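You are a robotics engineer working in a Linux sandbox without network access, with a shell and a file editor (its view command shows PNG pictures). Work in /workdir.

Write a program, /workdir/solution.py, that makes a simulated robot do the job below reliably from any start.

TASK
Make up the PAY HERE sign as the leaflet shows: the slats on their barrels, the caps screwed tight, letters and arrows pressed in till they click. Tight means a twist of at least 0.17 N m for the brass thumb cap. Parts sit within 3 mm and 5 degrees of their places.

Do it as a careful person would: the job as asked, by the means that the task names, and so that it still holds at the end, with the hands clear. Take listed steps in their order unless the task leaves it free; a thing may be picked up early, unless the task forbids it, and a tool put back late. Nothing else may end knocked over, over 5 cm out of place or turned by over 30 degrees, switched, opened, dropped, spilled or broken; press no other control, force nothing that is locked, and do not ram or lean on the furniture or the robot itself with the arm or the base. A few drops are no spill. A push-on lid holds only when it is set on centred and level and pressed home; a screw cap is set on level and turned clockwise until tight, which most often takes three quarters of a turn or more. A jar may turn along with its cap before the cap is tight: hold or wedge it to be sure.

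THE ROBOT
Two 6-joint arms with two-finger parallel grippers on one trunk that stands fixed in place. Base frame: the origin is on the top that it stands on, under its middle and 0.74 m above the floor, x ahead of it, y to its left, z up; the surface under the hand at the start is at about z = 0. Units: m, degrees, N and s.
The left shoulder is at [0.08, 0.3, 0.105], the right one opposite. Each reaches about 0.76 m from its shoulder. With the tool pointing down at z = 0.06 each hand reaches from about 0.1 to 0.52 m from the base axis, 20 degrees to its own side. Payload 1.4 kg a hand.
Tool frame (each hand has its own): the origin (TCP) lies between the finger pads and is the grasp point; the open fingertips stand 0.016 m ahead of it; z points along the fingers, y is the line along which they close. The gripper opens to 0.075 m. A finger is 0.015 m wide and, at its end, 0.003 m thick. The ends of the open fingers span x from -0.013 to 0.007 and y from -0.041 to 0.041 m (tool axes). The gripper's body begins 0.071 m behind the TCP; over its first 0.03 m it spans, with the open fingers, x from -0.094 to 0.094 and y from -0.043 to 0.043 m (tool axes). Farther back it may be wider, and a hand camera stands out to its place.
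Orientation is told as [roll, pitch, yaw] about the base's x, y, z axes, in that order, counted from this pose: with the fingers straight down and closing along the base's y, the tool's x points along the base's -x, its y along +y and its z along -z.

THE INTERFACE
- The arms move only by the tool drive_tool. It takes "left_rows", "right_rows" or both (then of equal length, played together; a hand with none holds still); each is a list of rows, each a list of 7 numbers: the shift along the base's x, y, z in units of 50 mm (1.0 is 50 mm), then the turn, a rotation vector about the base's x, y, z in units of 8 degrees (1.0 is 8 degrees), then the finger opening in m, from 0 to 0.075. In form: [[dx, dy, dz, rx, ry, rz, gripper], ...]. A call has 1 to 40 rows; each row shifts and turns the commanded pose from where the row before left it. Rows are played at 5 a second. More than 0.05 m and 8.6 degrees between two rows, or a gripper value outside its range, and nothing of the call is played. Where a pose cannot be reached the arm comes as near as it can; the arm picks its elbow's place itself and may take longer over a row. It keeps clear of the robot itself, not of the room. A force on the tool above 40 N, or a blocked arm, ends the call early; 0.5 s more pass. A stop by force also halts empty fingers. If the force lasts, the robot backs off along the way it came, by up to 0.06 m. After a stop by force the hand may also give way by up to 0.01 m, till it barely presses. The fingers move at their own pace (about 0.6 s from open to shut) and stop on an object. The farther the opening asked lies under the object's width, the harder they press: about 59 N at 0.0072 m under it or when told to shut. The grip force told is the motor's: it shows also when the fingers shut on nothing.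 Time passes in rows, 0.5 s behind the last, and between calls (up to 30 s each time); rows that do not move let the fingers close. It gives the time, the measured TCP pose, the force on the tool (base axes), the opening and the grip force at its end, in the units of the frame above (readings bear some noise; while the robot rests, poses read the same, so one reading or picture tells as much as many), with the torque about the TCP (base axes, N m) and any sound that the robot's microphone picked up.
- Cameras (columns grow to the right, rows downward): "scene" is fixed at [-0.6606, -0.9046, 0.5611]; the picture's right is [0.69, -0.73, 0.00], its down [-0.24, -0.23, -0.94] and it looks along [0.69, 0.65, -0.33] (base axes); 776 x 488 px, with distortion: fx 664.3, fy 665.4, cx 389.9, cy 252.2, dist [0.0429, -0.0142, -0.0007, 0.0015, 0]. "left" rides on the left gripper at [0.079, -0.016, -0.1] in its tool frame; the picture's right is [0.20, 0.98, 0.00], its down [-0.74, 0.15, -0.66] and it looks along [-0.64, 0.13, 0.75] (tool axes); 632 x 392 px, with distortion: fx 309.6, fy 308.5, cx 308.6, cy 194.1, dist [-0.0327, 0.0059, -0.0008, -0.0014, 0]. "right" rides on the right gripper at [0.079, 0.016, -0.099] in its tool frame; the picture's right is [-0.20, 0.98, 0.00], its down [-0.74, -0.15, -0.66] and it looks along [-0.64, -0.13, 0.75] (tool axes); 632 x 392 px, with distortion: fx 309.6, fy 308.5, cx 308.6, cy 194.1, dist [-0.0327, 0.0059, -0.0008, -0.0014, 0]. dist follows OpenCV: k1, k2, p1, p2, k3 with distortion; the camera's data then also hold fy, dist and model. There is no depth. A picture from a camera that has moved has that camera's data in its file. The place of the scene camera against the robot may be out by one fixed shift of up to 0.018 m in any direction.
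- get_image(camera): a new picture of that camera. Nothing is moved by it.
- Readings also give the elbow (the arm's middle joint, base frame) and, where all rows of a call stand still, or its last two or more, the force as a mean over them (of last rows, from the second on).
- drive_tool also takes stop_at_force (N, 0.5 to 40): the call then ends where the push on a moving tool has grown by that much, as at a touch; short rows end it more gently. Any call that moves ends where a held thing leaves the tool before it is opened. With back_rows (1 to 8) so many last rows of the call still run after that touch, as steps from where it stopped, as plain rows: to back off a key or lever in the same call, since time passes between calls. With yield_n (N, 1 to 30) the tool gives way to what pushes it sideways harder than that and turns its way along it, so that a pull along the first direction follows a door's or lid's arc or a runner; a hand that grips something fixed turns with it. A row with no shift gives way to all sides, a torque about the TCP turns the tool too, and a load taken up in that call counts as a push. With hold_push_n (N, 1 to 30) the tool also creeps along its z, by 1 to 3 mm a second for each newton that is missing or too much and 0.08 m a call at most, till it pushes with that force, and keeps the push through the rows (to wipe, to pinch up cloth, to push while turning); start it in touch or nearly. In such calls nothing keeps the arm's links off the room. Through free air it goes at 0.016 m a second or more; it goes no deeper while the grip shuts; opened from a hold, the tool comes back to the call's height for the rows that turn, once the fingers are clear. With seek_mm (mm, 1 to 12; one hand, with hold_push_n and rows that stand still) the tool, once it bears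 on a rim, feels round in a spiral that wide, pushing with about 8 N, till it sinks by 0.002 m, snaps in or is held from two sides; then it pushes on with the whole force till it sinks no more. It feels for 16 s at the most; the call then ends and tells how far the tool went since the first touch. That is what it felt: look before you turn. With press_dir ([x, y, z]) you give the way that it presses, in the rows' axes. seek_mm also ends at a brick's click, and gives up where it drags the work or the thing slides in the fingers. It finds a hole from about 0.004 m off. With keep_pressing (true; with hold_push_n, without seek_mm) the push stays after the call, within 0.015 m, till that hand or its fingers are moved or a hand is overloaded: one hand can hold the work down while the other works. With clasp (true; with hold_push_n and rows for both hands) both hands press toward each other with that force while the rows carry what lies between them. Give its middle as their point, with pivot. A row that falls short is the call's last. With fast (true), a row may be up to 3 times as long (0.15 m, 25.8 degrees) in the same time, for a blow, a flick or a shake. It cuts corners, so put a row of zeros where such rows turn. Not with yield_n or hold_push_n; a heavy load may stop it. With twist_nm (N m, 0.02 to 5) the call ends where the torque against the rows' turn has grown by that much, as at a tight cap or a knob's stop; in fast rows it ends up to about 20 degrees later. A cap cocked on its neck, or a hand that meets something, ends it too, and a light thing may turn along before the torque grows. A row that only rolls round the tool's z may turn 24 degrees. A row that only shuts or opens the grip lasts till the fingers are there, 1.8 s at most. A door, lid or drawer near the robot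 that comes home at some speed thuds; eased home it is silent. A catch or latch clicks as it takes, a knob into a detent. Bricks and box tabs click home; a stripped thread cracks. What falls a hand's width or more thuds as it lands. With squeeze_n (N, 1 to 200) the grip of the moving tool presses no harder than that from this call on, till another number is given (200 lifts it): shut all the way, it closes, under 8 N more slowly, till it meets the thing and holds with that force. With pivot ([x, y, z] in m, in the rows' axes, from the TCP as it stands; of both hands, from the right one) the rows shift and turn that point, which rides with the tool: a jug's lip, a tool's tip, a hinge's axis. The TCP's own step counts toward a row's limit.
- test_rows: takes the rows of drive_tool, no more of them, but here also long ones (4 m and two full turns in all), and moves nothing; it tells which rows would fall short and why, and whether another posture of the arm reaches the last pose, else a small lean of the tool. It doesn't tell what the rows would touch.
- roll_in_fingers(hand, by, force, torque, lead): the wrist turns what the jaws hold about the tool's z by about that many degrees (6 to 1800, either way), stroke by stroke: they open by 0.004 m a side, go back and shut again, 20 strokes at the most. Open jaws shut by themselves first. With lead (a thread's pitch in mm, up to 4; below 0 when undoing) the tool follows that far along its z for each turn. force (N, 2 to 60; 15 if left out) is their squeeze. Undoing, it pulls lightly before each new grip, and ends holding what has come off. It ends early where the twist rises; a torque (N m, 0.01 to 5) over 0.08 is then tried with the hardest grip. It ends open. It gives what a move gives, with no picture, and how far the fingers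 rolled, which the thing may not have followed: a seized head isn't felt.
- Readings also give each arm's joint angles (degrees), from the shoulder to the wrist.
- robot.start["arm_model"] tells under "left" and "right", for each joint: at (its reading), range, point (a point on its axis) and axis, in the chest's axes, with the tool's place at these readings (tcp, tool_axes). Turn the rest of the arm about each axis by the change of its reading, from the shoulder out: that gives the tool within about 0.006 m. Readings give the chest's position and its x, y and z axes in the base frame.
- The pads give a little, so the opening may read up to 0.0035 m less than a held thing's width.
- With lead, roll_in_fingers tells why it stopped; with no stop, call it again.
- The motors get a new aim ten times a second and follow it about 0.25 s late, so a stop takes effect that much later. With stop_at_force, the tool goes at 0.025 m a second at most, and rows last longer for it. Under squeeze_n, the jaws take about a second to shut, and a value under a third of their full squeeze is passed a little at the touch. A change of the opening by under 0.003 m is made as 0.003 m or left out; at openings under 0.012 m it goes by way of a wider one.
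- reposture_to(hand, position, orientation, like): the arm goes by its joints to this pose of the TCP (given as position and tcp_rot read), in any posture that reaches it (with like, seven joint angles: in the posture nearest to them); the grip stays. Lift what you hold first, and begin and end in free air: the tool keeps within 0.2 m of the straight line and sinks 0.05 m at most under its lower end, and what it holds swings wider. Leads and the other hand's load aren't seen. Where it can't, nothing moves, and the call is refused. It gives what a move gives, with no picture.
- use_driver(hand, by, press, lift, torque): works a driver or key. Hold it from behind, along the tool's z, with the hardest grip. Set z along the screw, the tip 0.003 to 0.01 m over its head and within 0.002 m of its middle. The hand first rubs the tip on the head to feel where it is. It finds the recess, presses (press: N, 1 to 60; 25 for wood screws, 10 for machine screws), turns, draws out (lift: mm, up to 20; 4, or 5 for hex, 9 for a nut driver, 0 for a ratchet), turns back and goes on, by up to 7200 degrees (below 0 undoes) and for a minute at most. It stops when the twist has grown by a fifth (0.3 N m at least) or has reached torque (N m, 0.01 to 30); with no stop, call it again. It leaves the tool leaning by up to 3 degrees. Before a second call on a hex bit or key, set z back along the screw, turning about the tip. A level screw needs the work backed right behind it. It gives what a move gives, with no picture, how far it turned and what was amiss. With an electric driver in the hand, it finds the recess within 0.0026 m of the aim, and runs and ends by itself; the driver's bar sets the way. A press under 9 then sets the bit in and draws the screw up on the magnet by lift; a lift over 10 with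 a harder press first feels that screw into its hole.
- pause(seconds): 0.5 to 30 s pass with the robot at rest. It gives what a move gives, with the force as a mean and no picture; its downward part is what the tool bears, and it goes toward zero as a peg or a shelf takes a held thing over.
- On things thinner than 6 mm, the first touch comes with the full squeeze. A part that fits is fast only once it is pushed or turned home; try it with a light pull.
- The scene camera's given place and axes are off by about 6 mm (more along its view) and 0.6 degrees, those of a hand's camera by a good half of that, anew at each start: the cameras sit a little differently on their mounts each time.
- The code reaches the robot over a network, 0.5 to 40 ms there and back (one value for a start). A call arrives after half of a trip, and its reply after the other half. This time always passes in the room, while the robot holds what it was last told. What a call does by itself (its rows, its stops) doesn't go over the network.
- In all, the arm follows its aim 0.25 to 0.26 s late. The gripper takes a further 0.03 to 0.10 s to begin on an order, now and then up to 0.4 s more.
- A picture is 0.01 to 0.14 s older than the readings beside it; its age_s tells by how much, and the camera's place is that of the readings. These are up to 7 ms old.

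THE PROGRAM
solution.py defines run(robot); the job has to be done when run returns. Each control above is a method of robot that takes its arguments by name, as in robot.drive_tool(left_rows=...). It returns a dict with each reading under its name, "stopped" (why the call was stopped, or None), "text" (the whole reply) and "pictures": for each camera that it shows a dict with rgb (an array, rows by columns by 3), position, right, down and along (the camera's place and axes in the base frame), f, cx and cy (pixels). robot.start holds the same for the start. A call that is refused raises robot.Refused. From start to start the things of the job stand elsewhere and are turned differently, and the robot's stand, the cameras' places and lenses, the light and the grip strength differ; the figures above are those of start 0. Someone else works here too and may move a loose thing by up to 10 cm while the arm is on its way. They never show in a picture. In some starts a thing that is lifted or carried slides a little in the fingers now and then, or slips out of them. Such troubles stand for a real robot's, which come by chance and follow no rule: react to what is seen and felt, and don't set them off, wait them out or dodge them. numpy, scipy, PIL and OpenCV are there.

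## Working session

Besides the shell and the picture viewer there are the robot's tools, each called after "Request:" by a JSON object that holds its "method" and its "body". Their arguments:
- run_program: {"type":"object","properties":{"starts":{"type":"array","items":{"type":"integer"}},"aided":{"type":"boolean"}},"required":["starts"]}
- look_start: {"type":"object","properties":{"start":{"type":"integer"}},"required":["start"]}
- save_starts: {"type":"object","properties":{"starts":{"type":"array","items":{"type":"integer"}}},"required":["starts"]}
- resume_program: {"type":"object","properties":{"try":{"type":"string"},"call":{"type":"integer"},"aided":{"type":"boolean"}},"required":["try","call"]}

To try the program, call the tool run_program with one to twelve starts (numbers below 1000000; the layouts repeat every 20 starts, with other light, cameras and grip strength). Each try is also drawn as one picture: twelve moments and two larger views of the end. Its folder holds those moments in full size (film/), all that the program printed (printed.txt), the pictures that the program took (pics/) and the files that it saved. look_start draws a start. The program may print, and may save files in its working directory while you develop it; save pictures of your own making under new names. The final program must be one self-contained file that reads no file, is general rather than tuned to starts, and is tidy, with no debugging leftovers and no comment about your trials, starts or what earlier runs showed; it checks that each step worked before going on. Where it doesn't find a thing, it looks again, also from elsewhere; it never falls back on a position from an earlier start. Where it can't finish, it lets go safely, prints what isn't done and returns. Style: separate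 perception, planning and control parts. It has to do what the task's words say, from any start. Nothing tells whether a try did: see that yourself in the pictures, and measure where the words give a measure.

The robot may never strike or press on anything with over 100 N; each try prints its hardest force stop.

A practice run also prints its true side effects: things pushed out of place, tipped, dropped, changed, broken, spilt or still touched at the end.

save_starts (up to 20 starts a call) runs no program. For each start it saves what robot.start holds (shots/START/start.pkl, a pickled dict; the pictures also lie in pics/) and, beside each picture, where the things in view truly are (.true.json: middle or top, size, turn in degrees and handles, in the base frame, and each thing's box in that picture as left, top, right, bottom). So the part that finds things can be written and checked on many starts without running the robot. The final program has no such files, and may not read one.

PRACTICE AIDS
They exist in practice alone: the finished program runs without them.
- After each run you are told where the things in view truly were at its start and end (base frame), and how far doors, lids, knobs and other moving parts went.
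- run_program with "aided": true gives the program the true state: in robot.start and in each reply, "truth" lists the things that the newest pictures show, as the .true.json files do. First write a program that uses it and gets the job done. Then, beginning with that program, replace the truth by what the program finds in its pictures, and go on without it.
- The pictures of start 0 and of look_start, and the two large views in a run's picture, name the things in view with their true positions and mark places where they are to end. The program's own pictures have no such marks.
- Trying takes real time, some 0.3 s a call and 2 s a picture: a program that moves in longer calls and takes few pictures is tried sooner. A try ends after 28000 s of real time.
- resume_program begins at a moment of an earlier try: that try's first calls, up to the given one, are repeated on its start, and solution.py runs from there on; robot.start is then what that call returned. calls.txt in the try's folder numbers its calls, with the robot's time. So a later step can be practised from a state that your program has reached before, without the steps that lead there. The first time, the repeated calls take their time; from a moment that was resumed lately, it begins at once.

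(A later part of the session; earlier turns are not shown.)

```bash
cd /workdir && cat src/10_geometry.py src/20_parts.py src/30_arm.py
```

```text
import contextlib
import functools
import itertools
from collections import Counter
from dataclasses import dataclass, replace

import cv2
import numpy as np
from scipy.spatial import cKDTree
from scipy.spatial.transform import Rotation

# =====================================================================
# Geometry
# =====================================================================

MM = 0.001
DEG = np.pi / 180
DOWN = np.diag([-1.0, 1.0, -1.0])   # tool axes with the fingers straight down


def about(axis, angle):
    """The rotation about the x, y or z axis (0, 1 or 2), for an angle or an array of them."""
    i, j = (axis + 1) % 3, (axis + 2) % 3
    R = np.zeros(np.shape(angle) + (3, 3))
    R[..., axis, axis] = 1
    R[..., i, i] = R[..., j, j] = np.cos(angle)
    R[..., j, i] = np.sin(angle)
    R[..., i, j] = -R[..., j, i]
    return R


rx, ry, rz = (functools.partial(about, axis) for axis in range(3))


def pose(rotation=None, position=(0, 0, 0)):
    rotation = np.eye(3) if rotation is None else rotation
    T = np.zeros(rotation.shape[:-2] + (4, 4))
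    T[..., :3, :3], T[..., :3, 3], T[..., 3, 3] = rotation, position, 1
    return T


def flat(x, y, z, yaw=0.0):
    return pose(rz(yaw), (x, y, z))


def inv(T):
    return pose(T[:3, :3].T, -T[:3, :3].T @ T[:3, 3])


def apply(T, points):
    """Points carried by a pose; with an array of poses, one cloud for each."""
    shift = T[:3, 3] if T.ndim == 2 else T[..., None, :3, 3]
    return np.asarray(points) @ np.swapaxes(T[..., :3, :3], -1, -2) + shift


def moved(T, shift):
    return pose(T[..., :3, :3], T[..., :3, 3] + shift)


def raised(T, height):
    return moved(T, (0, 0, height))


def turn(vector):
    return cv2.Rodrigues(np.asarray(vector, float))[0]


def turn_vector(rotation):
    return Rotation.from_matrix(rotation).as_rotvec()


def step(v):
    """The pose change for a 6-vector of shift and rotation."""
    return pose(turn(v[3:]), v[:3])


def difference(A, B):
    """The 6-vector that leads from pose A to pose B, in A's axes."""
    T = inv(A) @ B
    return np.r_[T[:3, 3], turn_vector(T[:3, :3])]


def blend(A, B, share):
    return A @ step(difference(A, B) * share)


def skew(v):
    return np.array([[0, -v[2], v[1]], [v[2], 0, -v[0]], [-v[1], v[0], 0]])


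def adjoint(T):
    """Carries a small pose change from T's own axes to those T is given in."""
    A = np.zeros((6, 6))
    A[:3, :3] = A[3:, 3:] = T[:3, :3]
    A[:3, 3:] = skew(T[:3, 3]) @ T[:3, :3]
    return A


def norm(v):
    return np.linalg.norm(v, axis=-1)


def wrap(angle):
    return (angle + np.pi) % (2 * np.pi) - np.pi


def yaw_of(T):
    return np.arctan2(T[1, 0] - T[0, 1], T[0, 0] + T[1, 1])


def tilt_of(T):
    return np.arccos(np.clip(T[2, 2], -1, 1))


def gap(A, B):
    """The level distance between two poses."""
    return float(np.hypot(*(A[:2, 3] - B[:2, 3])))


def to_line(points, start, end):
    """The distance of points from a stretch of line."""
    way, offset = np.subtract(end, start), points - start
    share = np.clip(np.sum(offset * way, axis=-1) / np.sum(way * way, axis=-1), 0, 1)
    return norm(offset - share[..., None] * way)


def to_box(points, middle, half):
    """The distance of points from an upright box; negative inside."""
    beyond = np.abs(points - middle) - half
    return norm(np.maximum(beyond, 0)) + np.minimum(beyond.max(axis=-1), 0)


def spread(shift, height, tilt, yaw):
    """Standard deviations of a pose, from millimetres and degrees."""
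    return np.array([shift * MM, shift * MM, height * MM, tilt * DEG, tilt * DEG, yaw * DEG])


def circle(radius, count, centre=(0, 0)):
    a = np.arange(count) * 2 * np.pi / count
    return np.c_[np.cos(a), np.sin(a)] * radius + centre


def rectangle(length, width):
    return np.array([(-1, -1), (1, -1), (1, 1), (-1, 1)]) * (length / 2, width / 2)


def at_height(points, z):
    return np.c_[points, np.full(len(points), z)]


# =====================================================================
# The parts and the plan of the sign (the leaflet)
#
# Every part has its origin in the middle of its top face, with x to the
# right and y to the top of the finished sign.
# =====================================================================

PLATE_SIZE = (0.330, 0.170, 0.018)
SLAT_SIZE = (0.300, 0.056, 0.012)
STUD_X, STUD_Y, STUD_LENGTH, STUD_RADIUS = 0.136, 0.038, 0.040, 0.0038
BARREL_RADIUS, BARREL_HEIGHT, BORE_RADIUS = 0.010, 0.020, 0.0044
CAP_RADIUS, CAP_HEIGHT = 0.0125, 0.0145
LETTER_BODY, PEG_LENGTH, PEG_HOLE_RADIUS, END_HOLE_RADIUS = 0.012, 0.008, 0.0023, 0.0043
PEGBOARD_HEIGHT, BOX_HEIGHT, LEAFLET_WIDTH, LEAFLET_LEAN = 0.012, 0.07, 0.42, 15 * DEG
LETTER_PITCH, LETTER_ROUNDING, PLATE_ROUNDING = 0.048, 0.0005, 0.002
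SLAT_TOP = BARREL_HEIGHT + SLAT_SIZE[2]   # above the plate
ROWS = {"oak": ("arrow", "P", "A", "Y", "arrow"), "walnut": ("H", "E", "R", "E")}
ROW_Y = {"oak": STUD_Y, "walnut": -STUD_Y}
STUDS = [(x, y) for y in (STUD_Y, -STUD_Y) for x in (-STUD_X, STUD_X)]

# Outlines in mm, anticlockwise round the material; then the two pegs.
OUTLINES = {
    "arrow": [[(0, -22), (17.1, -1.4), (6.2, -1.4), (6.2, 22), (-6.2, 22), (-6.2, -1.4), (-17.1, -1.4)]],
    "P": [[(-16, -22), (-5.6, -22), (-5.6, -5.3), (2, -5.3), (7.3, -4.4), (11.9, -1.6), (15, 3), (16, 8.4),
           (15, 13.7), (11.9, 18.3), (7.3, 21.1), (2, 22), (-16, 22)],
          [(-5.6, 3.7), (-5.6, 13), (2, 13), (5.3, 11.7), (6.6, 8.4), (5.3, 5), (2, 3.7)]],
    "A": [[(-19.2, -22), (-8.4, -22), (-6, -13.3), (6, -13.3), (8.4, -22), (19.2, -22), (5.8, 22), (-5.8, 22)],
          [(-3.5, -5.3), (0, 6.1), (3.5, -5.3)]],
    "Y": [[(-5.15, -22), (5.15, -22), (5.15, -3.1), (18.55, 22), (7.4, 22), (0, 8.9), (-7.4, 22), (-18.55, 22),
           (-5.15, -3.1)]],
    "H": [[(-16.3, -22), (-5.9, -22), (-5.9, -4.5), (5.9, -4.5), (5.9, -22), (16.3, -22), (16.3, 22), (5.9, 22),
           (5.9, 4.5), (-5.9, 4.5), (-5.9, 22), (-16.3, 22)]],
    "E": [[(-14.4, -22), (14.4, -22), (14.4, -13), (-4, -13), (-4, -4.5), (11.4, -4.5), (11.4, 4.5), (-4, 4.5),
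           (-4, 13), (14.4, 13), (14.4, 22), (-14.4, 22)]],
    "R": [[(-16.8, -22), (-6.4, -22), (-6.4, -5), (-2.6, -5), (5.4, -22), (16.8, -22), (7.7, -3.3), (11.6, -0.8),
           (14.4, 3.3), (15.4, 8.5), (14.4, 13.7), (11.3, 18.3), (6.7, 21.1), (1.4, 22), (-16.8, 22)],
          [(-6.4, 4), (-6.4, 13), (1.4, 13), (4.7, 11.7), (6, 8.5), (4.7, 5.3), (1.4, 4)]],
}
PEGS = {
    "arrow": [(0, 15), (0, -10)], "P": [(1.1, 17.5), (-10.9, -16)], "A": [(0, 14), (12, -16)],
    "Y": [(9.6, 16), (0, -16)], "H": [(-11, 15), (11, -15)], "E": [(6.8, 17.5), (-9.2, -16)],
    "R": [(-11.5, 16), (8.7, -16.4)],
}
OUTLINES = {kind: [np.array(ring) * MM for ring in rings] for kind, rings in OUTLINES.items()}
PEGS = {kind: np.array(pegs) * MM for kind, pegs in PEGS.items()}
LETTERS = tuple(OUTLINES)
BRASS = ("barrel", "cap")
SLATS = tuple(ROWS)
LEAN = {"A": 15 * DEG, "Y": 16 * DEG}   # these two tip over their pegs on a bare top
HEIGHT = {"plate": PLATE_SIZE[2], "barrel": BARREL_HEIGHT, "cap": CAP_HEIGHT,
          **dict.fromkeys(SLATS, SLAT_SIZE[2]), **dict.fromkeys(LETTERS, LETTER_BODY + PEG_LENGTH)}
LEAD_IN = {"barrel": STUD_LENGTH, "cap": STUD_LENGTH - SLAT_TOP, **dict.fromkeys(SLATS, STUD_LENGTH - BARREL_HEIGHT),
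           **dict.fromkeys(LETTERS, PEG_LENGTH)}   # from the first touch to the seat
THREAD_PITCH, THREAD_LENGTH = 0.00125, 0.005


def letter_x(slat, index):
    return (index - (len(ROWS[slat]) - 1) / 2) * LETTER_PITCH


def peg_holes(slat):
    return np.vstack([PEGS[kind] + (letter_x(slat, i), 0) for i, kind in enumerate(ROWS[slat])])


def footprint(kind):
    if kind in LETTERS:
        return OUTLINES[kind][0]
    if kind in BRASS:
        return circle(BARREL_RADIUS if kind == "barrel" else CAP_RADIUS, 16)
    return rectangle(*(PLATE_SIZE if kind == "plate" else SLAT_SIZE)[:2])


def corners(kind):
    """Points whose hull holds the part's body."""
    depth = LETTER_BODY if kind in LETTERS else HEIGHT[kind]
    return np.vstack([at_height(footprint(kind), 0), at_height(footprint(kind), -depth)])


def resting(kind, x, y, yaw, floor=0.0):
    """The pose in which a part comes to rest on a level top."""
    T = flat(x, y, floor + HEIGHT[kind], yaw)
    if kind not in LEAN:
        return T
    high, low = at_height(PEGS[kind], -HEIGHT[kind])
    axis = (low - high) / norm(low - high)
    hinge = pose(None, high + np.cross(axis, (0, 0, 1)) * 0.002)
    return T @ hinge @ pose(turn(axis * LEAN[kind])) @ inv(hinge)


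# =====================================================================
# The robot's model
# =====================================================================

SIDE = {"left": 1, "right": -1}
HANDS = tuple(SIDE)
OTHER = {"left": "right", "right": "left"}
BASE = {hand: np.array([0.06, 0.3 * side, 0.105]) for hand, side in SIDE.items()}
SHOULDER_OUT, UPPER_ARM, FOREARM, WRIST_LINK, ELBOW_BEND = 0.02, 0.26403, 0.25225, 0.074, 13.76 * DEG
TOOL = pose(np.array([[0, 0, 1], [0, 1, 0], [-1, 0, 0]]), (0.1663, 0, -0.044))
JOINT_LOW = np.array([-145, -88, 12, -88, -88, -118]) * DEG
JOINT_HIGH = np.array([145, 118, 175, 88, 88, 118]) * DEG
MAX_OPENING = 0.075
FINGERTIP = 0.016
CAMERA_MOUNT = {
    hand: pose(Rotation.from_matrix(np.array([[0.2030 * s, 0.9792, 0], [-0.7387, 0.1531 * s, -0.6564],
                                              [-0.6427, 0.1333 * s, 0.7544]]).T).as_matrix(),
               (0.079, -0.0164 * s, -0.099))
    for hand, s in SIDE.items()}

# The edges of the finger on the +y side, from its tip up, with y counted from its pad.
FINGER_OUTER = np.array([(6.5, 2.0, 15.8), (7.4, 6.45, -13.0), (7.9, 22.4, -52.6), (7.9, 23.5, -66)]) * MM
FINGER_FRONT = np.array([(5.2, -0.3, 15.1), (4.4, 0.1, -5.6), (5.1, 3.3, -62.1)]) * MM
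FINGER_BACK = np.array([(-5.6, 0, 15.7), (-16.5, -0.2, 3.0), (-63.5, 2.7, -50.6)]) * MM


def joint_frames(hand, q):
    """The frames of the six joints and, last, the tool's; q may be an array of readings."""
    q = np.moveaxis(q, -1, 0)
    links = (pose(rz(q[0]), BASE[hand]), pose(ry(q[1] - np.pi / 2), (SHOULDER_OUT, 0, 0)),
             pose(ry(q[2] - ELBOW_BEND), (UPPER_ARM, 0, 0)), pose(ry(q[3] + ELBOW_BEND), (FOREARM, 0, 0)),
             pose(rz(q[4]), (WRIST_LINK, 0, 0)), pose(rx(q[5])), TOOL)
    return list(itertools.accumulate(links, np.matmul))


def forward(hand, q):
    return joint_frames(hand, q)[-1]


def inverse(hand, T, least_bend=0.0):
    """The joint angles for a tool pose or an array of them; for one that is too far, the elbow keeps its least bend."""
    flange = T @ inv(TOOL)
    x, y, z = np.moveaxis(flange[..., :3, 3] - BASE[hand], -1, 0)
    swing = np.arctan2(y, x)
    c, s = np.cos(swing)[..., None], np.sin(swing)[..., None]
    out, across = c * flange[..., 0, :3] + s * flange[..., 1, :3], c * flange[..., 1, :3] - s * flange[..., 0, :3]
    sway = np.arcsin(np.clip(across[..., 0], -1, 1))
    pitch = np.arctan2(-flange[..., 2, 0], out[..., 0])
    roll = np.arctan2(-across[..., 2], across[..., 1])
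    r, z = np.hypot(x, y) - SHOULDER_OUT - WRIST_LINK * np.cos(pitch), z + WRIST_LINK * np.sin(pitch)
    cosine = np.clip((r * r + z * z - UPPER_ARM ** 2 - FOREARM ** 2) / (2 * UPPER_ARM * FOREARM), -1, np.cos(least_bend))
    elbow = np.arccos(cosine)
    rise = np.arctan2(z, r) + np.arctan2(FOREARM * np.sin(elbow), UPPER_ARM + FOREARM * cosine)
    return np.stack([swing, np.pi / 2 - rise, elbow + ELBOW_BEND, pitch + rise - elbow - ELBOW_BEND, sway, roll], -1)


def body_room(hand, q, opening, load=()):
    """How much nearer the hand and the points of its load may come to the robot's own body."""
    frames = joint_frames(hand, q)
    y = opening / 2
    balls = np.array([(0, side * (y + 0.003), -0.002, 0) for side in (-1, 1)]
                     + [(-0.042, side * (y + 0.006), -0.03, 0) for side in (-1, 1)]
                     + [(x, side * 0.046, -0.065, 0) for x in (-0.088, -0.04, 0.007) for side in (-1, 0, 1)]
                     + [(0.075, -0.018 * SIDE[hand], -0.144, 0.019), (-0.044, 0, -0.166, 0.035)]
                     + [(*point, -0.004) for point in load])
    points = np.concatenate([apply(frames[-1], balls[:, :3]), frames[3][..., None, :3, 3]], axis=-2)
    shoulder, elbow = (frame[..., None, :3, 3] for frame in frames[1:3])
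    other = BASE[OTHER[hand]]
    room = [to_box(points, base * (1, 1, 0), (0.012, 0.087, 0.046)) - 0.033 for base in BASE.values()]
    room += [norm(points - shoulder - (0, 0, 0.021)) - 0.048, to_line(points, shoulder, elbow) - 0.055,
             to_line(points, other, other + (0, 0, UPPER_ARM)) - 0.063,
             to_line(points, (-0.003, 0, 0.05), (-0.217, 0, 0.55)) - 0.053, to_box(points, 0, (0.053, 0.053, 0.062))]
    return np.min(np.min(room, axis=0) - np.r_[balls[:, 3], 0.076], axis=-1)


def finger_points(points, side, opening):
    return (np.asarray(points) + (0, opening / 2, 0)) * (1, side, 1)
```

```bash
cd /workdir && cat src/45_estimator.py && sed -n 1,363p src/40_tracking.py
```

```text
# =====================================================================
# Perception: where the hands, the plate and the slats truly are
#
# The readings come from the motors and are off by some degrees. A Kalman
# filter learns each arm's errors from pictures of the plate and the slats.
# =====================================================================

OFFSETS, PLAY, SAG, MOUNT, STAND, DRIFT = slice(0, 6), 6, slice(7, 10), slice(10, 16), slice(16, 22), slice(22, 28)
ARM_SPREAD = np.r_[np.array([0.6, 0.7, 0.5, 2.5, 1.5, 2.2, 0.06, 0.2, 0.1, 0.3]) * DEG, spread(1.8, 3.6, 0.35, 0.35),
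                   np.array([10, 3, 2.5]) * MM, np.array([0.4, 1.0, 0.1]) * DEG, spread(0.5, 0.5, 0.15, 0.15)]
USUAL_PLAY = 0.12 * DEG
LANDMARKS = ("plate",) + SLATS


class Estimator:
    def __init__(self):
        size = len(ARM_SPREAD)
        self.errors = {hand: np.zeros(size) for hand in HANDS}
        self.poses = {}
        self.place = {hand: slice(i * size, (i + 1) * size) for i, hand in enumerate(HANDS)}
        self.place.update({name: slice(2 * size + 6 * i, 2 * size + 6 * i + 6) for i, name in enumerate(LANDMARKS)})
        self.P = np.diag(np.r_[ARM_SPREAD, ARM_SPREAD, np.zeros(6 * len(LANDMARKS))] ** 2)
        self.last_q = {}

    @staticmethod
    def _joint_errors(q, lag, errors):
        result = np.zeros(q.shape) + errors[OFFSETS]
        result[..., 0] -= (USUAL_PLAY + errors[PLAY]) * lag
        result[..., 1:4] += errors[SAG] * (np.sin(np.cumsum(q[..., 1:4], axis=-1) - (0, ELBOW_BEND, 0)) - (0, 1, 0))
        return result

    @staticmethod
    def _stand(hand, errors):
        return pose(None, BASE[hand]) @ step(errors[STAND]) @ pose(None, -BASE[hand])

    def tool(self, hand, q, lag, errors=None):
        """The true pose of the tool at the joint readings q."""
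        errors = self.errors[hand] if errors is None else errors
        return self._stand(hand, errors) @ forward(hand, q + self._joint_errors(q, lag, errors)) @ step(errors[DRIFT])

    def joints(self, hand, T, lag=0.0):
        """The joint readings at which the tool truly has the pose T, or an array of poses."""
        errors = self.errors[hand]
        q = inverse(hand, inv(self._stand(hand, errors)) @ T @ inv(step(errors[DRIFT])), 8 * DEG)
        return q - self._joint_errors(q - errors[OFFSETS], lag, errors)

    def limits(self, hand):
        """The least and the greatest joint readings; a joint that reads too little meets its stop sooner."""
        offsets = self.errors[hand][OFFSETS]
        return np.maximum(JOINT_LOW, JOINT_LOW + 1 * DEG - offsets), np.minimum(JOINT_HIGH, JOINT_HIGH - 1 * DEG - offsets)

    def mount(self, hand, errors=None):
        return CAMERA_MOUNT[hand] @ step((self.errors[hand] if errors is None else errors)[MOUNT])

    def camera(self, view, errors=None):
        return self.tool(view.hand, view.q, view.lag, errors) @ self.mount(view.hand, errors)

    def refresh(self, view):
        view.camera, view.mount = self.camera(view), self.mount(view.hand)

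    def admit(self, view):
        """Takes up a new picture: what the model leaves unexplained fades with the way gone."""
        way = norm(view.q - self.last_q.get(view.hand, view.q))
        self.last_q[view.hand] = view.q
        kept = 0.85 * np.exp(-way / (25 * DEG))
        drift = np.arange(len(self.P))[self.place[view.hand]][DRIFT]
        self.errors[view.hand][DRIFT] *= kept
        self.P[drift] *= kept
        self.P[:, drift] *= kept
        self.P[drift, drift] += (1 - kept ** 2) * ARM_SPREAD[DRIFT] ** 2
        self.refresh(view)

    def put(self, name, T, sigma):
        """Sets a landmark anew."""
        self.poses[name] = T
        self.P[self.place[name]] = self.P[:, self.place[name]] = 0
        self.loosen([name], sigma)

    def loosen(self, names, sigma):
        """Allows for these landmarks having moved, all as one."""
        share = np.zeros((len(self.P), 6))
        for name in names:
            share[self.place[name]] = adjoint(inv(self.poses[name]) @ self.poses[names[0]]) * sigma
        self.P += share @ share.T

    def unsettle(self, hand, sigma):
        """Allows for the hand being further off than the model of its errors explains."""
        drift = np.arange(len(self.P))[self.place[hand]][DRIFT]
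        self.P[drift, drift] += sigma ** 2

    def _predict(self, view, name):
        """A landmark's pose in the camera (the fingers', for name None) and its derivative by the state."""
        H = np.zeros((6, len(self.P)))
        arm = H[:, self.place[view.hand]]
        if name is None:
            X = inv(self.mount(view.hand))
            arm[:, MOUNT] = -adjoint(inv(X))
            return X, H
        camera = self.camera(view)
        X = inv(camera) @ self.poses[name]
        for k, nudge in enumerate(np.eye(len(ARM_SPREAD)) * 1e-6):
            D = inv(camera) @ self.camera(view, self.errors[view.hand] + nudge)
            arm[:, k] = np.array([*D[:3, 3], D[2, 1], D[0, 2], D[1, 0]]) / 1e-6
        H = -adjoint(inv(X)) @ H
        H[:, self.place[name]] = np.eye(6)
        return X, H

    def expect(self, view, name):
        """The expected pose in the camera, with its covariance."""
        X, H = self._predict(view, name)
        return X, H @ self.P @ H.T + np.eye(6) * 1e-10

    def surprise(self, view, name, fit):
        X, covariance = self.expect(view, name)
        miss = fit.weight @ difference(fit.X, X) + fit.misfit
        return float(miss @ np.linalg.solve(fit.weight @ covariance @ fit.weight.T + np.eye(6), miss))

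    def observe(self, view, name, fit):
        taken = np.zeros(len(self.P))
        for _ in range(2):
            X, H = self._predict(view, name)
            H = fit.weight @ H
            gain = self.P @ H.T @ np.linalg.inv(H @ self.P @ H.T + np.eye(6))
            change = gain @ (H @ taken - fit.weight @ difference(fit.X, X) - fit.misfit) - taken
            taken += change
            for hand in HANDS:
                self.errors[hand] += change[self.place[hand]]
            for mark in self.poses:
                self.poses[mark] = self.poses[mark] @ step(change[self.place[mark]])
        rest = np.eye(len(self.P)) - gain @ H
        self.P = rest @ self.P @ rest.T + gain @ gain.T
        self.refresh(view)


# =====================================================================
# Perception: pictures, and fitting a model's edges to them
# =====================================================================

# Colour mixes that grow as an edge is crossed from the inside out; ANY takes every change.
RED_FALLS, RED_RISES, BLUE_FALLS = (-1, 0, 0), (1, 0, 0), (0, 0, -1)
REDNESS_FALLS, YELLOW_FALLS, ANY = (-0.7, 0.7, 0), (-0.5, -0.2, 0.7), (0, 0, 0)
LIGHT_RISES, LIGHT_FALLS = (0.33, 0.33, 0.33), (-0.33, -0.33, -0.33)
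HIDDEN = 9.0


@dataclass
class Edges:
    """Points on a model's edges, with the edge's direction, its outside and its colour change."""
    points: np.ndarray
    along: np.ndarray
    outward: np.ndarray
    mix: np.ndarray

    def __len__(self):
        return len(self.points)

    def __getitem__(self, keep):
        return Edges(self.points[keep], self.along[keep], self.outward[keep], self.mix[keep])

    def mixed(self, mix):
        return Edges(self.points, self.along, self.outward, np.broadcast_to(mix, self.points.shape))

    def placed(self, T):
        return Edges(apply(T, self.points), self.along @ T[:3, :3].T, self.outward @ T[:3, :3].T, self.mix)

    def facing(self, eye):
        """Which points have their side face turned to the eye."""
        sight = eye - self.points
        return np.sum(sight * self.outward, axis=1) / norm(sight)

    @staticmethod
    def join(parts):
        return Edges(*(np.vstack([getattr(p, name) for p in parts]) for name in ("points", "along", "outward", "mix")))


def line_edges(start, end, outward, spacing, mix, margin=0.0012):
    length = norm(end - start)
    margin = min(margin, length / 2)
    count = max(1, int((length - 2 * margin) / spacing + 1))
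    along = (end - start) / length
    points = start + along * (margin + (np.arange(count)[:, None] + 0.5) / count * (length - 2 * margin))
    return Edges(points, *(np.tile(v, (count, 1)).astype(float) for v in (along, outward, mix)))


def ring_edges(ring, z, spacing, mix, margin=0.0012):
    ring = at_height(ring, z)
    return Edges.join([line_edges(a, b, np.cross(b - a, (0, 0, 1)) / norm(b - a), spacing, mix, margin)
                       for a, b in zip(ring, np.roll(ring, -1, axis=0))])


def circle_edges(centre, z, radius, count, mix):
    outward = at_height(circle(1.0, count), 0)
    return Edges(outward * radius + (*centre, z), np.cross((0, 0, 1), outward), outward, np.tile(mix, (count, 1)))


def cylinder_sides(centre, top, bottom, radius, eye, mix):
    sight = eye[:2] - centre
    spread_angle = np.arccos(min(1.0, radius / max(norm(sight), 1e-6)))
    sides = []
    for sign in (-1, 1):
        outward = rz(np.arctan2(sight[1], sight[0]) + sign * spread_angle)[:, 0]
        sides.append(line_edges(outward * radius + (*centre, top), outward * radius + (*centre, bottom),
                                outward, 0.002, mix))
    return Edges.join(sides)


LETTER_EDGES = {kind: Edges.join([ring_edges(ring, 0, 0.0022, BLUE_FALLS) for ring in rings])
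                for kind, rings in OUTLINES.items()}
SLAT_RIM = ring_edges(footprint("oak"), 0, 0.008, ANY, 0.003)
SLAT_HOLES = {slat: Edges.join([circle_edges(c, 0, PEG_HOLE_RADIUS, 8, RED_RISES) for c in peg_holes(slat)]
                               + [circle_edges((x, 0), 0, END_HOLE_RADIUS, 14, RED_RISES) for x in (-STUD_X, STUD_X)])
              for slat in SLATS}
PLATE_RIM = ring_edges(footprint("plate"), 0, 0.006, RED_RISES, 0.004)
TOP_MARKS = [np.array([(-5.3, 71.8), (5.3, 71.8), (0, 82.8)]) * MM + (x, 0) for x in (-0.0196, 0.0196)]
PLATE_MARKS = Edges.join([ring_edges(mark, 0, 0.002, RED_FALLS, 0.002) for mark in TOP_MARKS])


@functools.lru_cache(maxsize=None)
def letter_mask(kind):
    mask = np.zeros((120, 120), np.uint8)
    return cv2.fillPoly(mask, [np.round(ring[:, ::-1] * 2000 + 60).astype(np.int32) for ring in OUTLINES[kind]], 1)


def rounded_edges(rim, z, inward, eye, radius=LETTER_ROUNDING):
    """Where the rounded edge at the height z shows as an outline; inward is the way along z into the body."""
    sight = eye - rim.points - (0, 0, z)
    angle = np.arctan2(np.abs(np.sum(sight * rim.outward, axis=1)), sight[:, 2])[:, None]
    shift = (np.cos(angle) - 1) * rim.outward + (1 - np.sin(angle)) * np.array([0, 0, inward])
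    return replace(rim, points=rim.points + (0, 0, z) + radius * shift)


def outline_edges(kind, eye):
    """The edges by which a part stands out from whatever lies behind it, as in the fingers."""
    if kind not in LETTERS:
        edges = model_edges(kind, eye)
        return edges.mixed(ANY) if kind in BRASS else edges
    rim = LETTER_EDGES[kind].mixed(REDNESS_FALLS if kind == "arrow" else ANY)
    side_pixels = rim.facing(eye) * LETTER_BODY * 310 / norm(eye)
    top, foot = rounded_edges(rim, 0, -1, eye), rounded_edges(rim, -LETTER_BODY, 1, eye)
    sight = (eye - foot.points)[:, :2] / (eye[2] + LETTER_BODY)
    way = (foot.points + rim.outward * 0.0012)[:, :2] + sight * np.linspace(0.2, 1.1, 5)[:, None, None] * LETTER_BODY
    cells = np.clip(np.round(way * 2000 + 60).astype(int), 0, 119)
    free = ~letter_mask(kind)[cells[..., 0], cells[..., 1]].any(axis=0)
    return Edges.join([top[side_pixels < 0.3], foot[free & (side_pixels > 3)]])


def model_edges(kind, eye):
    """The edges of a part that show from the point eye, given in the part's axes."""
    if kind == "arrow":
        rim = LETTER_EDGES[kind]
        facing = rim.facing(eye)
        foot = Edges(rim.points - (0, 0, LETTER_BODY), rim.along, rim.outward, rim.mix)
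        return Edges.join([rim[facing < -0.02].mixed(REDNESS_FALLS), rim[facing > 0.15].mixed(RED_FALLS),
                           foot[facing > 0.15].mixed(REDNESS_FALLS)])
    if kind in LETTERS:
        return LETTER_EDGES[kind]
    if kind in BRASS:
        radius, bevel = (BARREL_RADIUS, 0) if kind == "barrel" else (CAP_RADIUS, 0.0006)
        rim = circle_edges((0, 0), -bevel, radius - bevel / 2, 36, YELLOW_FALLS)
        foot = circle_edges((0, 0), bevel / 2 - HEIGHT[kind], radius, 36, YELLOW_FALLS)
        parts = [rim[rim.facing(eye) < 0], foot[foot.facing(eye) > 0.05],
                 cylinder_sides(np.zeros(2), -bevel, -HEIGHT[kind], radius, eye, YELLOW_FALLS)]
        if kind == "barrel":
            parts += [circle_edges((0, 0), 0, BORE_RADIUS, 20, RED_RISES), rim[rim.facing(eye) > 0.15].mixed(RED_FALLS)]
        return Edges.join(parts)
    if kind in SLATS:
        facing = SLAT_RIM.facing(eye)
        against_top = YELLOW_FALLS if kind == "oak" else ANY
        return Edges.join([SLAT_HOLES[kind], SLAT_RIM[facing < -0.01].mixed(against_top),
                           SLAT_RIM[facing > 0.45].mixed(RED_FALLS)])
    facing = PLATE_RIM.facing(eye)
    top, foot = (rounded_edges(PLATE_RIM, z, inward, eye, PLATE_ROUNDING) for z, inward in ((0, -1), (-HEIGHT[kind], 1)))
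    studs = [circle_edges(stud, STUD_LENGTH, STUD_RADIUS - 0.0009, 12, BLUE_FALLS)
             for stud in STUDS if norm(eye - (*stud, STUD_LENGTH)) < 0.22]
    return Edges.join([top[facing < -0.01], foot[facing > 0.05], PLATE_RIM[facing > 0.45].mixed((0, -1, 0)), PLATE_MARKS]
                      + studs)


def finger_edges(eye, opening):
    """The outline of both fingers, in the tool's axes."""
    parts = []
    for side in (-1, 1):
        outer = finger_points(FINGER_OUTER, side, opening)
        pad_shows = (eye[1] - side * opening / 2) * side < 0
        inner = finger_points(FINGER_BACK if pad_shows else FINGER_FRONT, side, opening)
        parts += [line_edges(a, b, (0, side, 0), 0.002, LIGHT_RISES, 0.002) for a, b in zip(outer[:2], outer[1:3])]
        if opening > 0.008:
            parts += [line_edges(a, b, (0, -side, 0), 0.003, LIGHT_RISES, 0.003) for a, b in zip(inner, inner[1:])]
        tip = finger_points([(FINGER_OUTER[0] + FINGER_FRONT[0]) / 2] * 3, side, opening)
        parts.append(Edges(tip, *(np.tile(v, (3, 1)) for v in ((0, 1.0, 0), (0, 0, 1.0), LIGHT_RISES))))
    edges = Edges.join(parts)
    return edges[edges.points[:, 2] > -0.045]


class View:
    """A hand camera's picture, with the arm's readings at that moment."""

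    def __init__(self, hand, picture, opening, lag=0.0):
        self.hand, self.opening, self.lag = hand, opening, lag
        self.rgb = np.asarray(picture["rgb"], np.uint8)
        self.focal = np.array([picture["f"], picture.get("fy", picture["f"])])
        self.centre = np.array([picture["cx"], picture["cy"]])
        self.dist = np.array(picture.get("dist", np.zeros(5)), float)
        axes = Rotation.from_matrix(np.c_[picture["right"], picture["down"], picture["along"]]).as_matrix()
        self.camera = pose(axes, picture["position"])   # as read; replaced by the estimate
        self.q = inverse(hand, self.camera @ inv(CAMERA_MOUNT[hand]))
        self.mount = CAMERA_MOUNT[hand]
        self.white = np.full(3, 150.0, np.float32)   # the table's colour

    def colours(self, blur):
        """The picture with the table's colour as 1."""
        return cv2.GaussianBlur(self.rgb / self.white, (0, 0), blur)

    @functools.lru_cache(maxsize=2)
    def slopes(self):
        smooth = self.colours(0.8) * 150
        return [cv2.Sobel(smooth, cv2.CV_32F, 1 - k, k, scale=1 / 8) for k in (0, 1)]

    @property
    def tool(self):
        return self.camera @ inv(self.mount)

    def project(self, points):
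        """Pixels for points in the camera's axes; those far outside the picture stay outside."""
        depth = np.maximum(points[..., 2], 0.005)
        x, y = points[..., 0] / depth, points[..., 1] / depth
        k1, k2, p1, p2 = self.dist[:4]
        r2 = np.minimum(x * x + y * y, 3.0)
        radial = 1 + k1 * r2 + k2 * r2 * r2
        xc, yc = np.clip(x, -2, 2), np.clip(y, -2, 2)
        u = x * radial + 2 * p1 * xc * yc + p2 * (r2 + 2 * xc * xc)
        v = y * radial + p1 * (r2 + 2 * yc * yc) + 2 * p2 * xc * yc
        return np.stack([u, v], axis=-1) * self.focal + self.centre

    def pixels(self, points):
        return self.project(apply(inv(self.camera), points))

    def ground(self, pixels, z):
        """The points at the height z that lie behind these pixels."""
        K = np.array([[self.focal[0], 0, self.centre[0]], [0, self.focal[1], self.centre[1]], [0, 0, 1]])
        plane = cv2.undistortPoints(np.asarray(pixels, float).reshape(-1, 1, 2), K, self.dist)[:, 0]
        rays = at_height(plane, 1) @ self.camera[:3, :3].T
        return self.camera[:3, 3] + rays * ((z - self.camera[2, 3]) / np.minimum(rays[:, 2], -0.05))[:, None]

    @staticmethod
    def sample(image, pixels, method=cv2.INTER_LINEAR, outside=0.0):
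        """The image's values at an array of pixels."""
        grid = pixels.reshape(-1, 2).astype(np.float32)
        count = len(grid)
        grid = np.vstack([grid, np.zeros((1024 - count % 1024, 2), np.float32)]).reshape(-1, 1024, 2)
        values = cv2.remap(image, grid, None, method, borderValue=outside)
        return values.reshape(-1, *image.shape[2:])[:count].reshape(pixels.shape[:-1] + image.shape[2:])

    def shows(self, cover, inside):
        """Which of these points, given in the camera's axes, nothing hides."""
        height = inside @ self.camera[2, :3] + self.camera[2, 3]
        over = self.sample(cover, self.project(inside), cv2.INTER_NEAREST, HIDDEN)
        return (over < height + 0.002) & (inside[..., 2] > 0.02)

    def change(self, pixels, normals, mix):
        """How fast the colour mix grows along the normals."""
        slope = sum(self.sample(image, pixels) * normals[..., k:k + 1] for k, image in enumerate(self.slopes()))
        return np.where(np.any(mix, axis=-1), np.sum(slope * mix, axis=-1), 0.5 * norm(slope))

    def blot(self, cover, inside, height, grow):
        if inside[:, 2].min() > 0.01:
            hull = cv2.convexHull(np.clip(self.project(inside), -3000, 3000).round().astype(np.int32))
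            cv2.fillConvexPoly(cover, hull, height)
            cv2.polylines(cover, [hull], True, height, 2 * grow + 1)

    def cover(self, bodies=(), grow=3):
        """For each pixel, the height of what stands in front: the gripper or one of these clouds of points."""
        cover = np.full(self.rgb.shape[:2], HIDDEN, np.float32)
        cover[3:-3, 3:-3] = -1
        for body in sorted(bodies, key=lambda points: points[:, 2].max()):
            self.blot(cover, apply(inv(self.camera), body), float(body[:, 2].max()), grow)
        cover[:3] = cover[-3:] = cover[:, :3] = cover[:, -3:] = HIDDEN
        tip = np.vstack([FINGER_OUTER[:2], FINGER_FRONT[:2], FINGER_BACK[:2]])
        root = np.vstack([FINGER_OUTER[1:], FINGER_FRONT[1:], FINGER_BACK[1:]])
        half = max(0.048, self.opening / 2 + 0.026)
        rack = [(x, y, z) for x in (0.0, 0.009) for y in (-half, half) for z in (-0.060, -0.09)]
        for piece in [finger_points(piece, side, self.opening) for piece in (tip, root) for side in (-1, 1)] + [rack]:
            self.blot(cover, apply(inv(self.mount), piece), HIDDEN, grow)
        return cover

    def trace(self, edges, X):
        """The pixels of a model's edges and their outward normals, for its pose X in the camera."""
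        pixels = self.project(apply(X, edges.points))
        along = self.project(apply(X, edges.points + edges.along * 1e-4)) - pixels
        outward = self.project(apply(X, edges.points + edges.outward * 1e-4)) - pixels
        normals = along[:, ::-1] * (1, -1) / np.maximum(norm(along), 1e-9)[:, None]
        return pixels, normals * np.where(np.sum(normals * outward, axis=1) < 0, -1, 1)[:, None]


@dataclass
class Fit:
    """A model's pose in the camera; the picture alone says weight @ change + misfit = 0."""
    X: np.ndarray
    weight: np.ndarray
    misfit: np.ndarray
    shown: float            # share of the edge points that are visible
    met: np.ndarray         # for each of those, whether the picture has an edge there
    crosswise: np.ndarray   # the same, for the edges that run across the model's x
    scatter: float          # pixels
    strain: float           # how much picture and prior disagree

    @property
    def found(self):
        return float(self.met.mean())

    @property
    def soundness(self):
        """As found; but long edges alone meet a picture anywhere along their length, so the others count apart."""
        return min(self.found, (self.crosswise.sum() + 8) / (len(self.crosswise) + 8))

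    def weakened(self, factor):
        return replace(self, weight=self.weight / factor, misfit=self.misfit / factor)


def edge_search(view, pixels, normals, mix, reach):
    """Offsets along the normals to the nearest clear edges, and their strengths."""
    offsets = np.arange(-reach - 0.5, reach + 0.6, 0.5)
    lines = pixels[:, None] + normals[:, None] * offsets[:, None]
    aside = normals[:, None, ::-1] * (1, -1)
    slope = sum(view.change(lines + k * aside, normals[:, None], mix[:, None]) for k in (-1, 0, 1)) / 3
    before, here, after = slope[:, :-2], slope[:, 1:-1], slope[:, 2:]
    merit = np.where((here >= before) & (here > after), np.sqrt(np.maximum(here, 0)), 0)
    best = np.argmax(merit * np.exp(-0.5 * (offsets[1:-1] / reach) ** 2), axis=1)
    rows = np.arange(len(best))
    last = len(offsets) - 1
    low, peak, high = (slope[rows, np.clip(best + k, 0, last)] for k in (-1, 1, 3))
    fine = np.clip(0.5 * (low - high) / np.minimum(low - 2 * peak + high, -1e-6), -0.5, 0.5)
    return offsets[best + 1] + fine, merit[rows, best] ** 2


def fit_edges(view, edges_from, start, sigma, cover, reaches=(6, 3, 2, 1.5), prior=None):
    """Fits a model to the picture from the pose start; prior and sigma say what is known without it."""
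    X, prior = start, start if prior is None else prior
    belief = np.diag(1 / sigma) if np.ndim(sigma) == 1 else np.linalg.cholesky(np.linalg.inv(sigma)).T
    belief = np.block([[belief, np.zeros((6, 1))], [np.zeros((1, 6)), 1 / 0.2]])
    for reach in reaches:
        edges = edges_from(inv(X)[:3, 3])
        pixels, normals = view.trace(edges, X)
        seen = view.shows(cover, apply(X, edges.points))
        if seen.sum() < 10:
            return None
        edges, pixels, normals = edges[seen], pixels[seen], normals[seen]
        offset, strength = edge_search(view, pixels, normals, edges.mix, reach)
        clear = np.clip((strength - 0.8) / 2.5, 0, 1)
        target = pixels + normals * offset[:, None]
        noise = 0.25 * np.sqrt(max(1.0, clear.sum() / 40))
        bloom = 0.0
        for width in (reach, max(0.5 * reach, 0.9), max(0.35 * reach, 0.8)):
            inside = apply(X, edges.points)
            residual = np.sum(normals * (view.project(inside) - target), axis=1) + bloom
            pull = normals * view.focal / inside[:, 2:]
            pull = np.c_[pull, -np.sum(pull * inside[:, :2], axis=1) / inside[:, 2]] @ X[:3, :3]
            w = np.sqrt(clear) * np.clip(1 - (residual / (1.5 * width)) ** 2, 0, 1) / noise
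            J = np.c_[pull, np.cross(edges.points, pull), np.ones(len(w))] * w[:, None]
            off = np.r_[difference(prior, X), bloom]
            change = -np.linalg.solve(J.T @ J + belief.T @ belief, J.T @ (residual * w) + belief.T @ belief @ off)
            X, bloom = X @ step(change[:6]), bloom + change[6]
    residual = residual + (J @ change) / np.maximum(w, 1e-9)
    rows = np.vstack([np.c_[J[:, 6], J[:, :6], residual * w], np.r_[belief[6, 6], np.zeros(6), belief[6, 6] * bloom]])
    reduced = np.linalg.qr(rows, mode="r")[1:7, 1:]
    met = (clear > 0.2) & (np.abs(residual) < 0.9)
    scatter = float(np.sqrt(np.mean(residual[met] ** 2))) if met.any() else 9.0
    strain = float(np.sum(reduced[:, 6] ** 2) + np.sum((belief[:6, :6] @ difference(prior, X)) ** 2))
    return Fit(X, reduced[:, :6], reduced[:, 6], float(seen.mean()), met, met[np.abs(edges.outward[:, 0]) > 0.5], scatter, strain)


def best_match(view, edges_from, candidates, cover, soft=5.0):
    """The candidate pose (in the camera) whose edges meet the picture's best, and its score from 0 to 1."""
    candidates = np.asarray(candidates)
    edges = edges_from(inv(candidates[len(candidates) // 2])[:3, 3])
    edges = edges[::max(1, len(edges) // 70)]
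    turns, shifts = candidates[:, :3, :3].transpose(0, 2, 1), candidates[:, None, :3, 3]
    pixels, along, outward = (view.project(p @ turns + shifts) for p in (
        edges.points, edges.points + edges.along * 1e-4, edges.points + edges.outward * 1e-4))
    normals = (along - pixels)[..., ::-1] * (1, -1)
    normals /= np.maximum(norm(normals), 1e-9)[..., None]
    normals *= np.sign(np.sum(normals * (outward - pixels), axis=-1))[..., None]
    seen = view.shows(cover, edges.points @ turns + shifts)
    merit = np.clip(np.tanh(view.change(pixels, normals, edges.mix) / soft), -0.3, 1)
    score = np.sum(merit * seen, axis=1) / np.maximum(seen.sum(axis=1), max(8, 0.7 * seen.sum(axis=1).max()))
    return candidates[np.argmax(score)], float(score.max())


def jiggled(T, shift, pace, yaws=(0.0,)):
    """Poses on a grid round T, shifted in its own plane and turned about its own z."""
    steps = np.arange(-round(shift / pace), round(shift / pace) + 1) * pace
    turned = np.array([T @ pose(rz(yaw)) for yaw in yaws])
    poses = np.repeat(turned[None], len(steps) ** 2, axis=0)
    poses[:, :, :3, 3] += (np.array(list(itertools.product(steps, steps))) @ T[:3, :2].T)[:, None]
    return poses.reshape(-1, 4, 4)
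```

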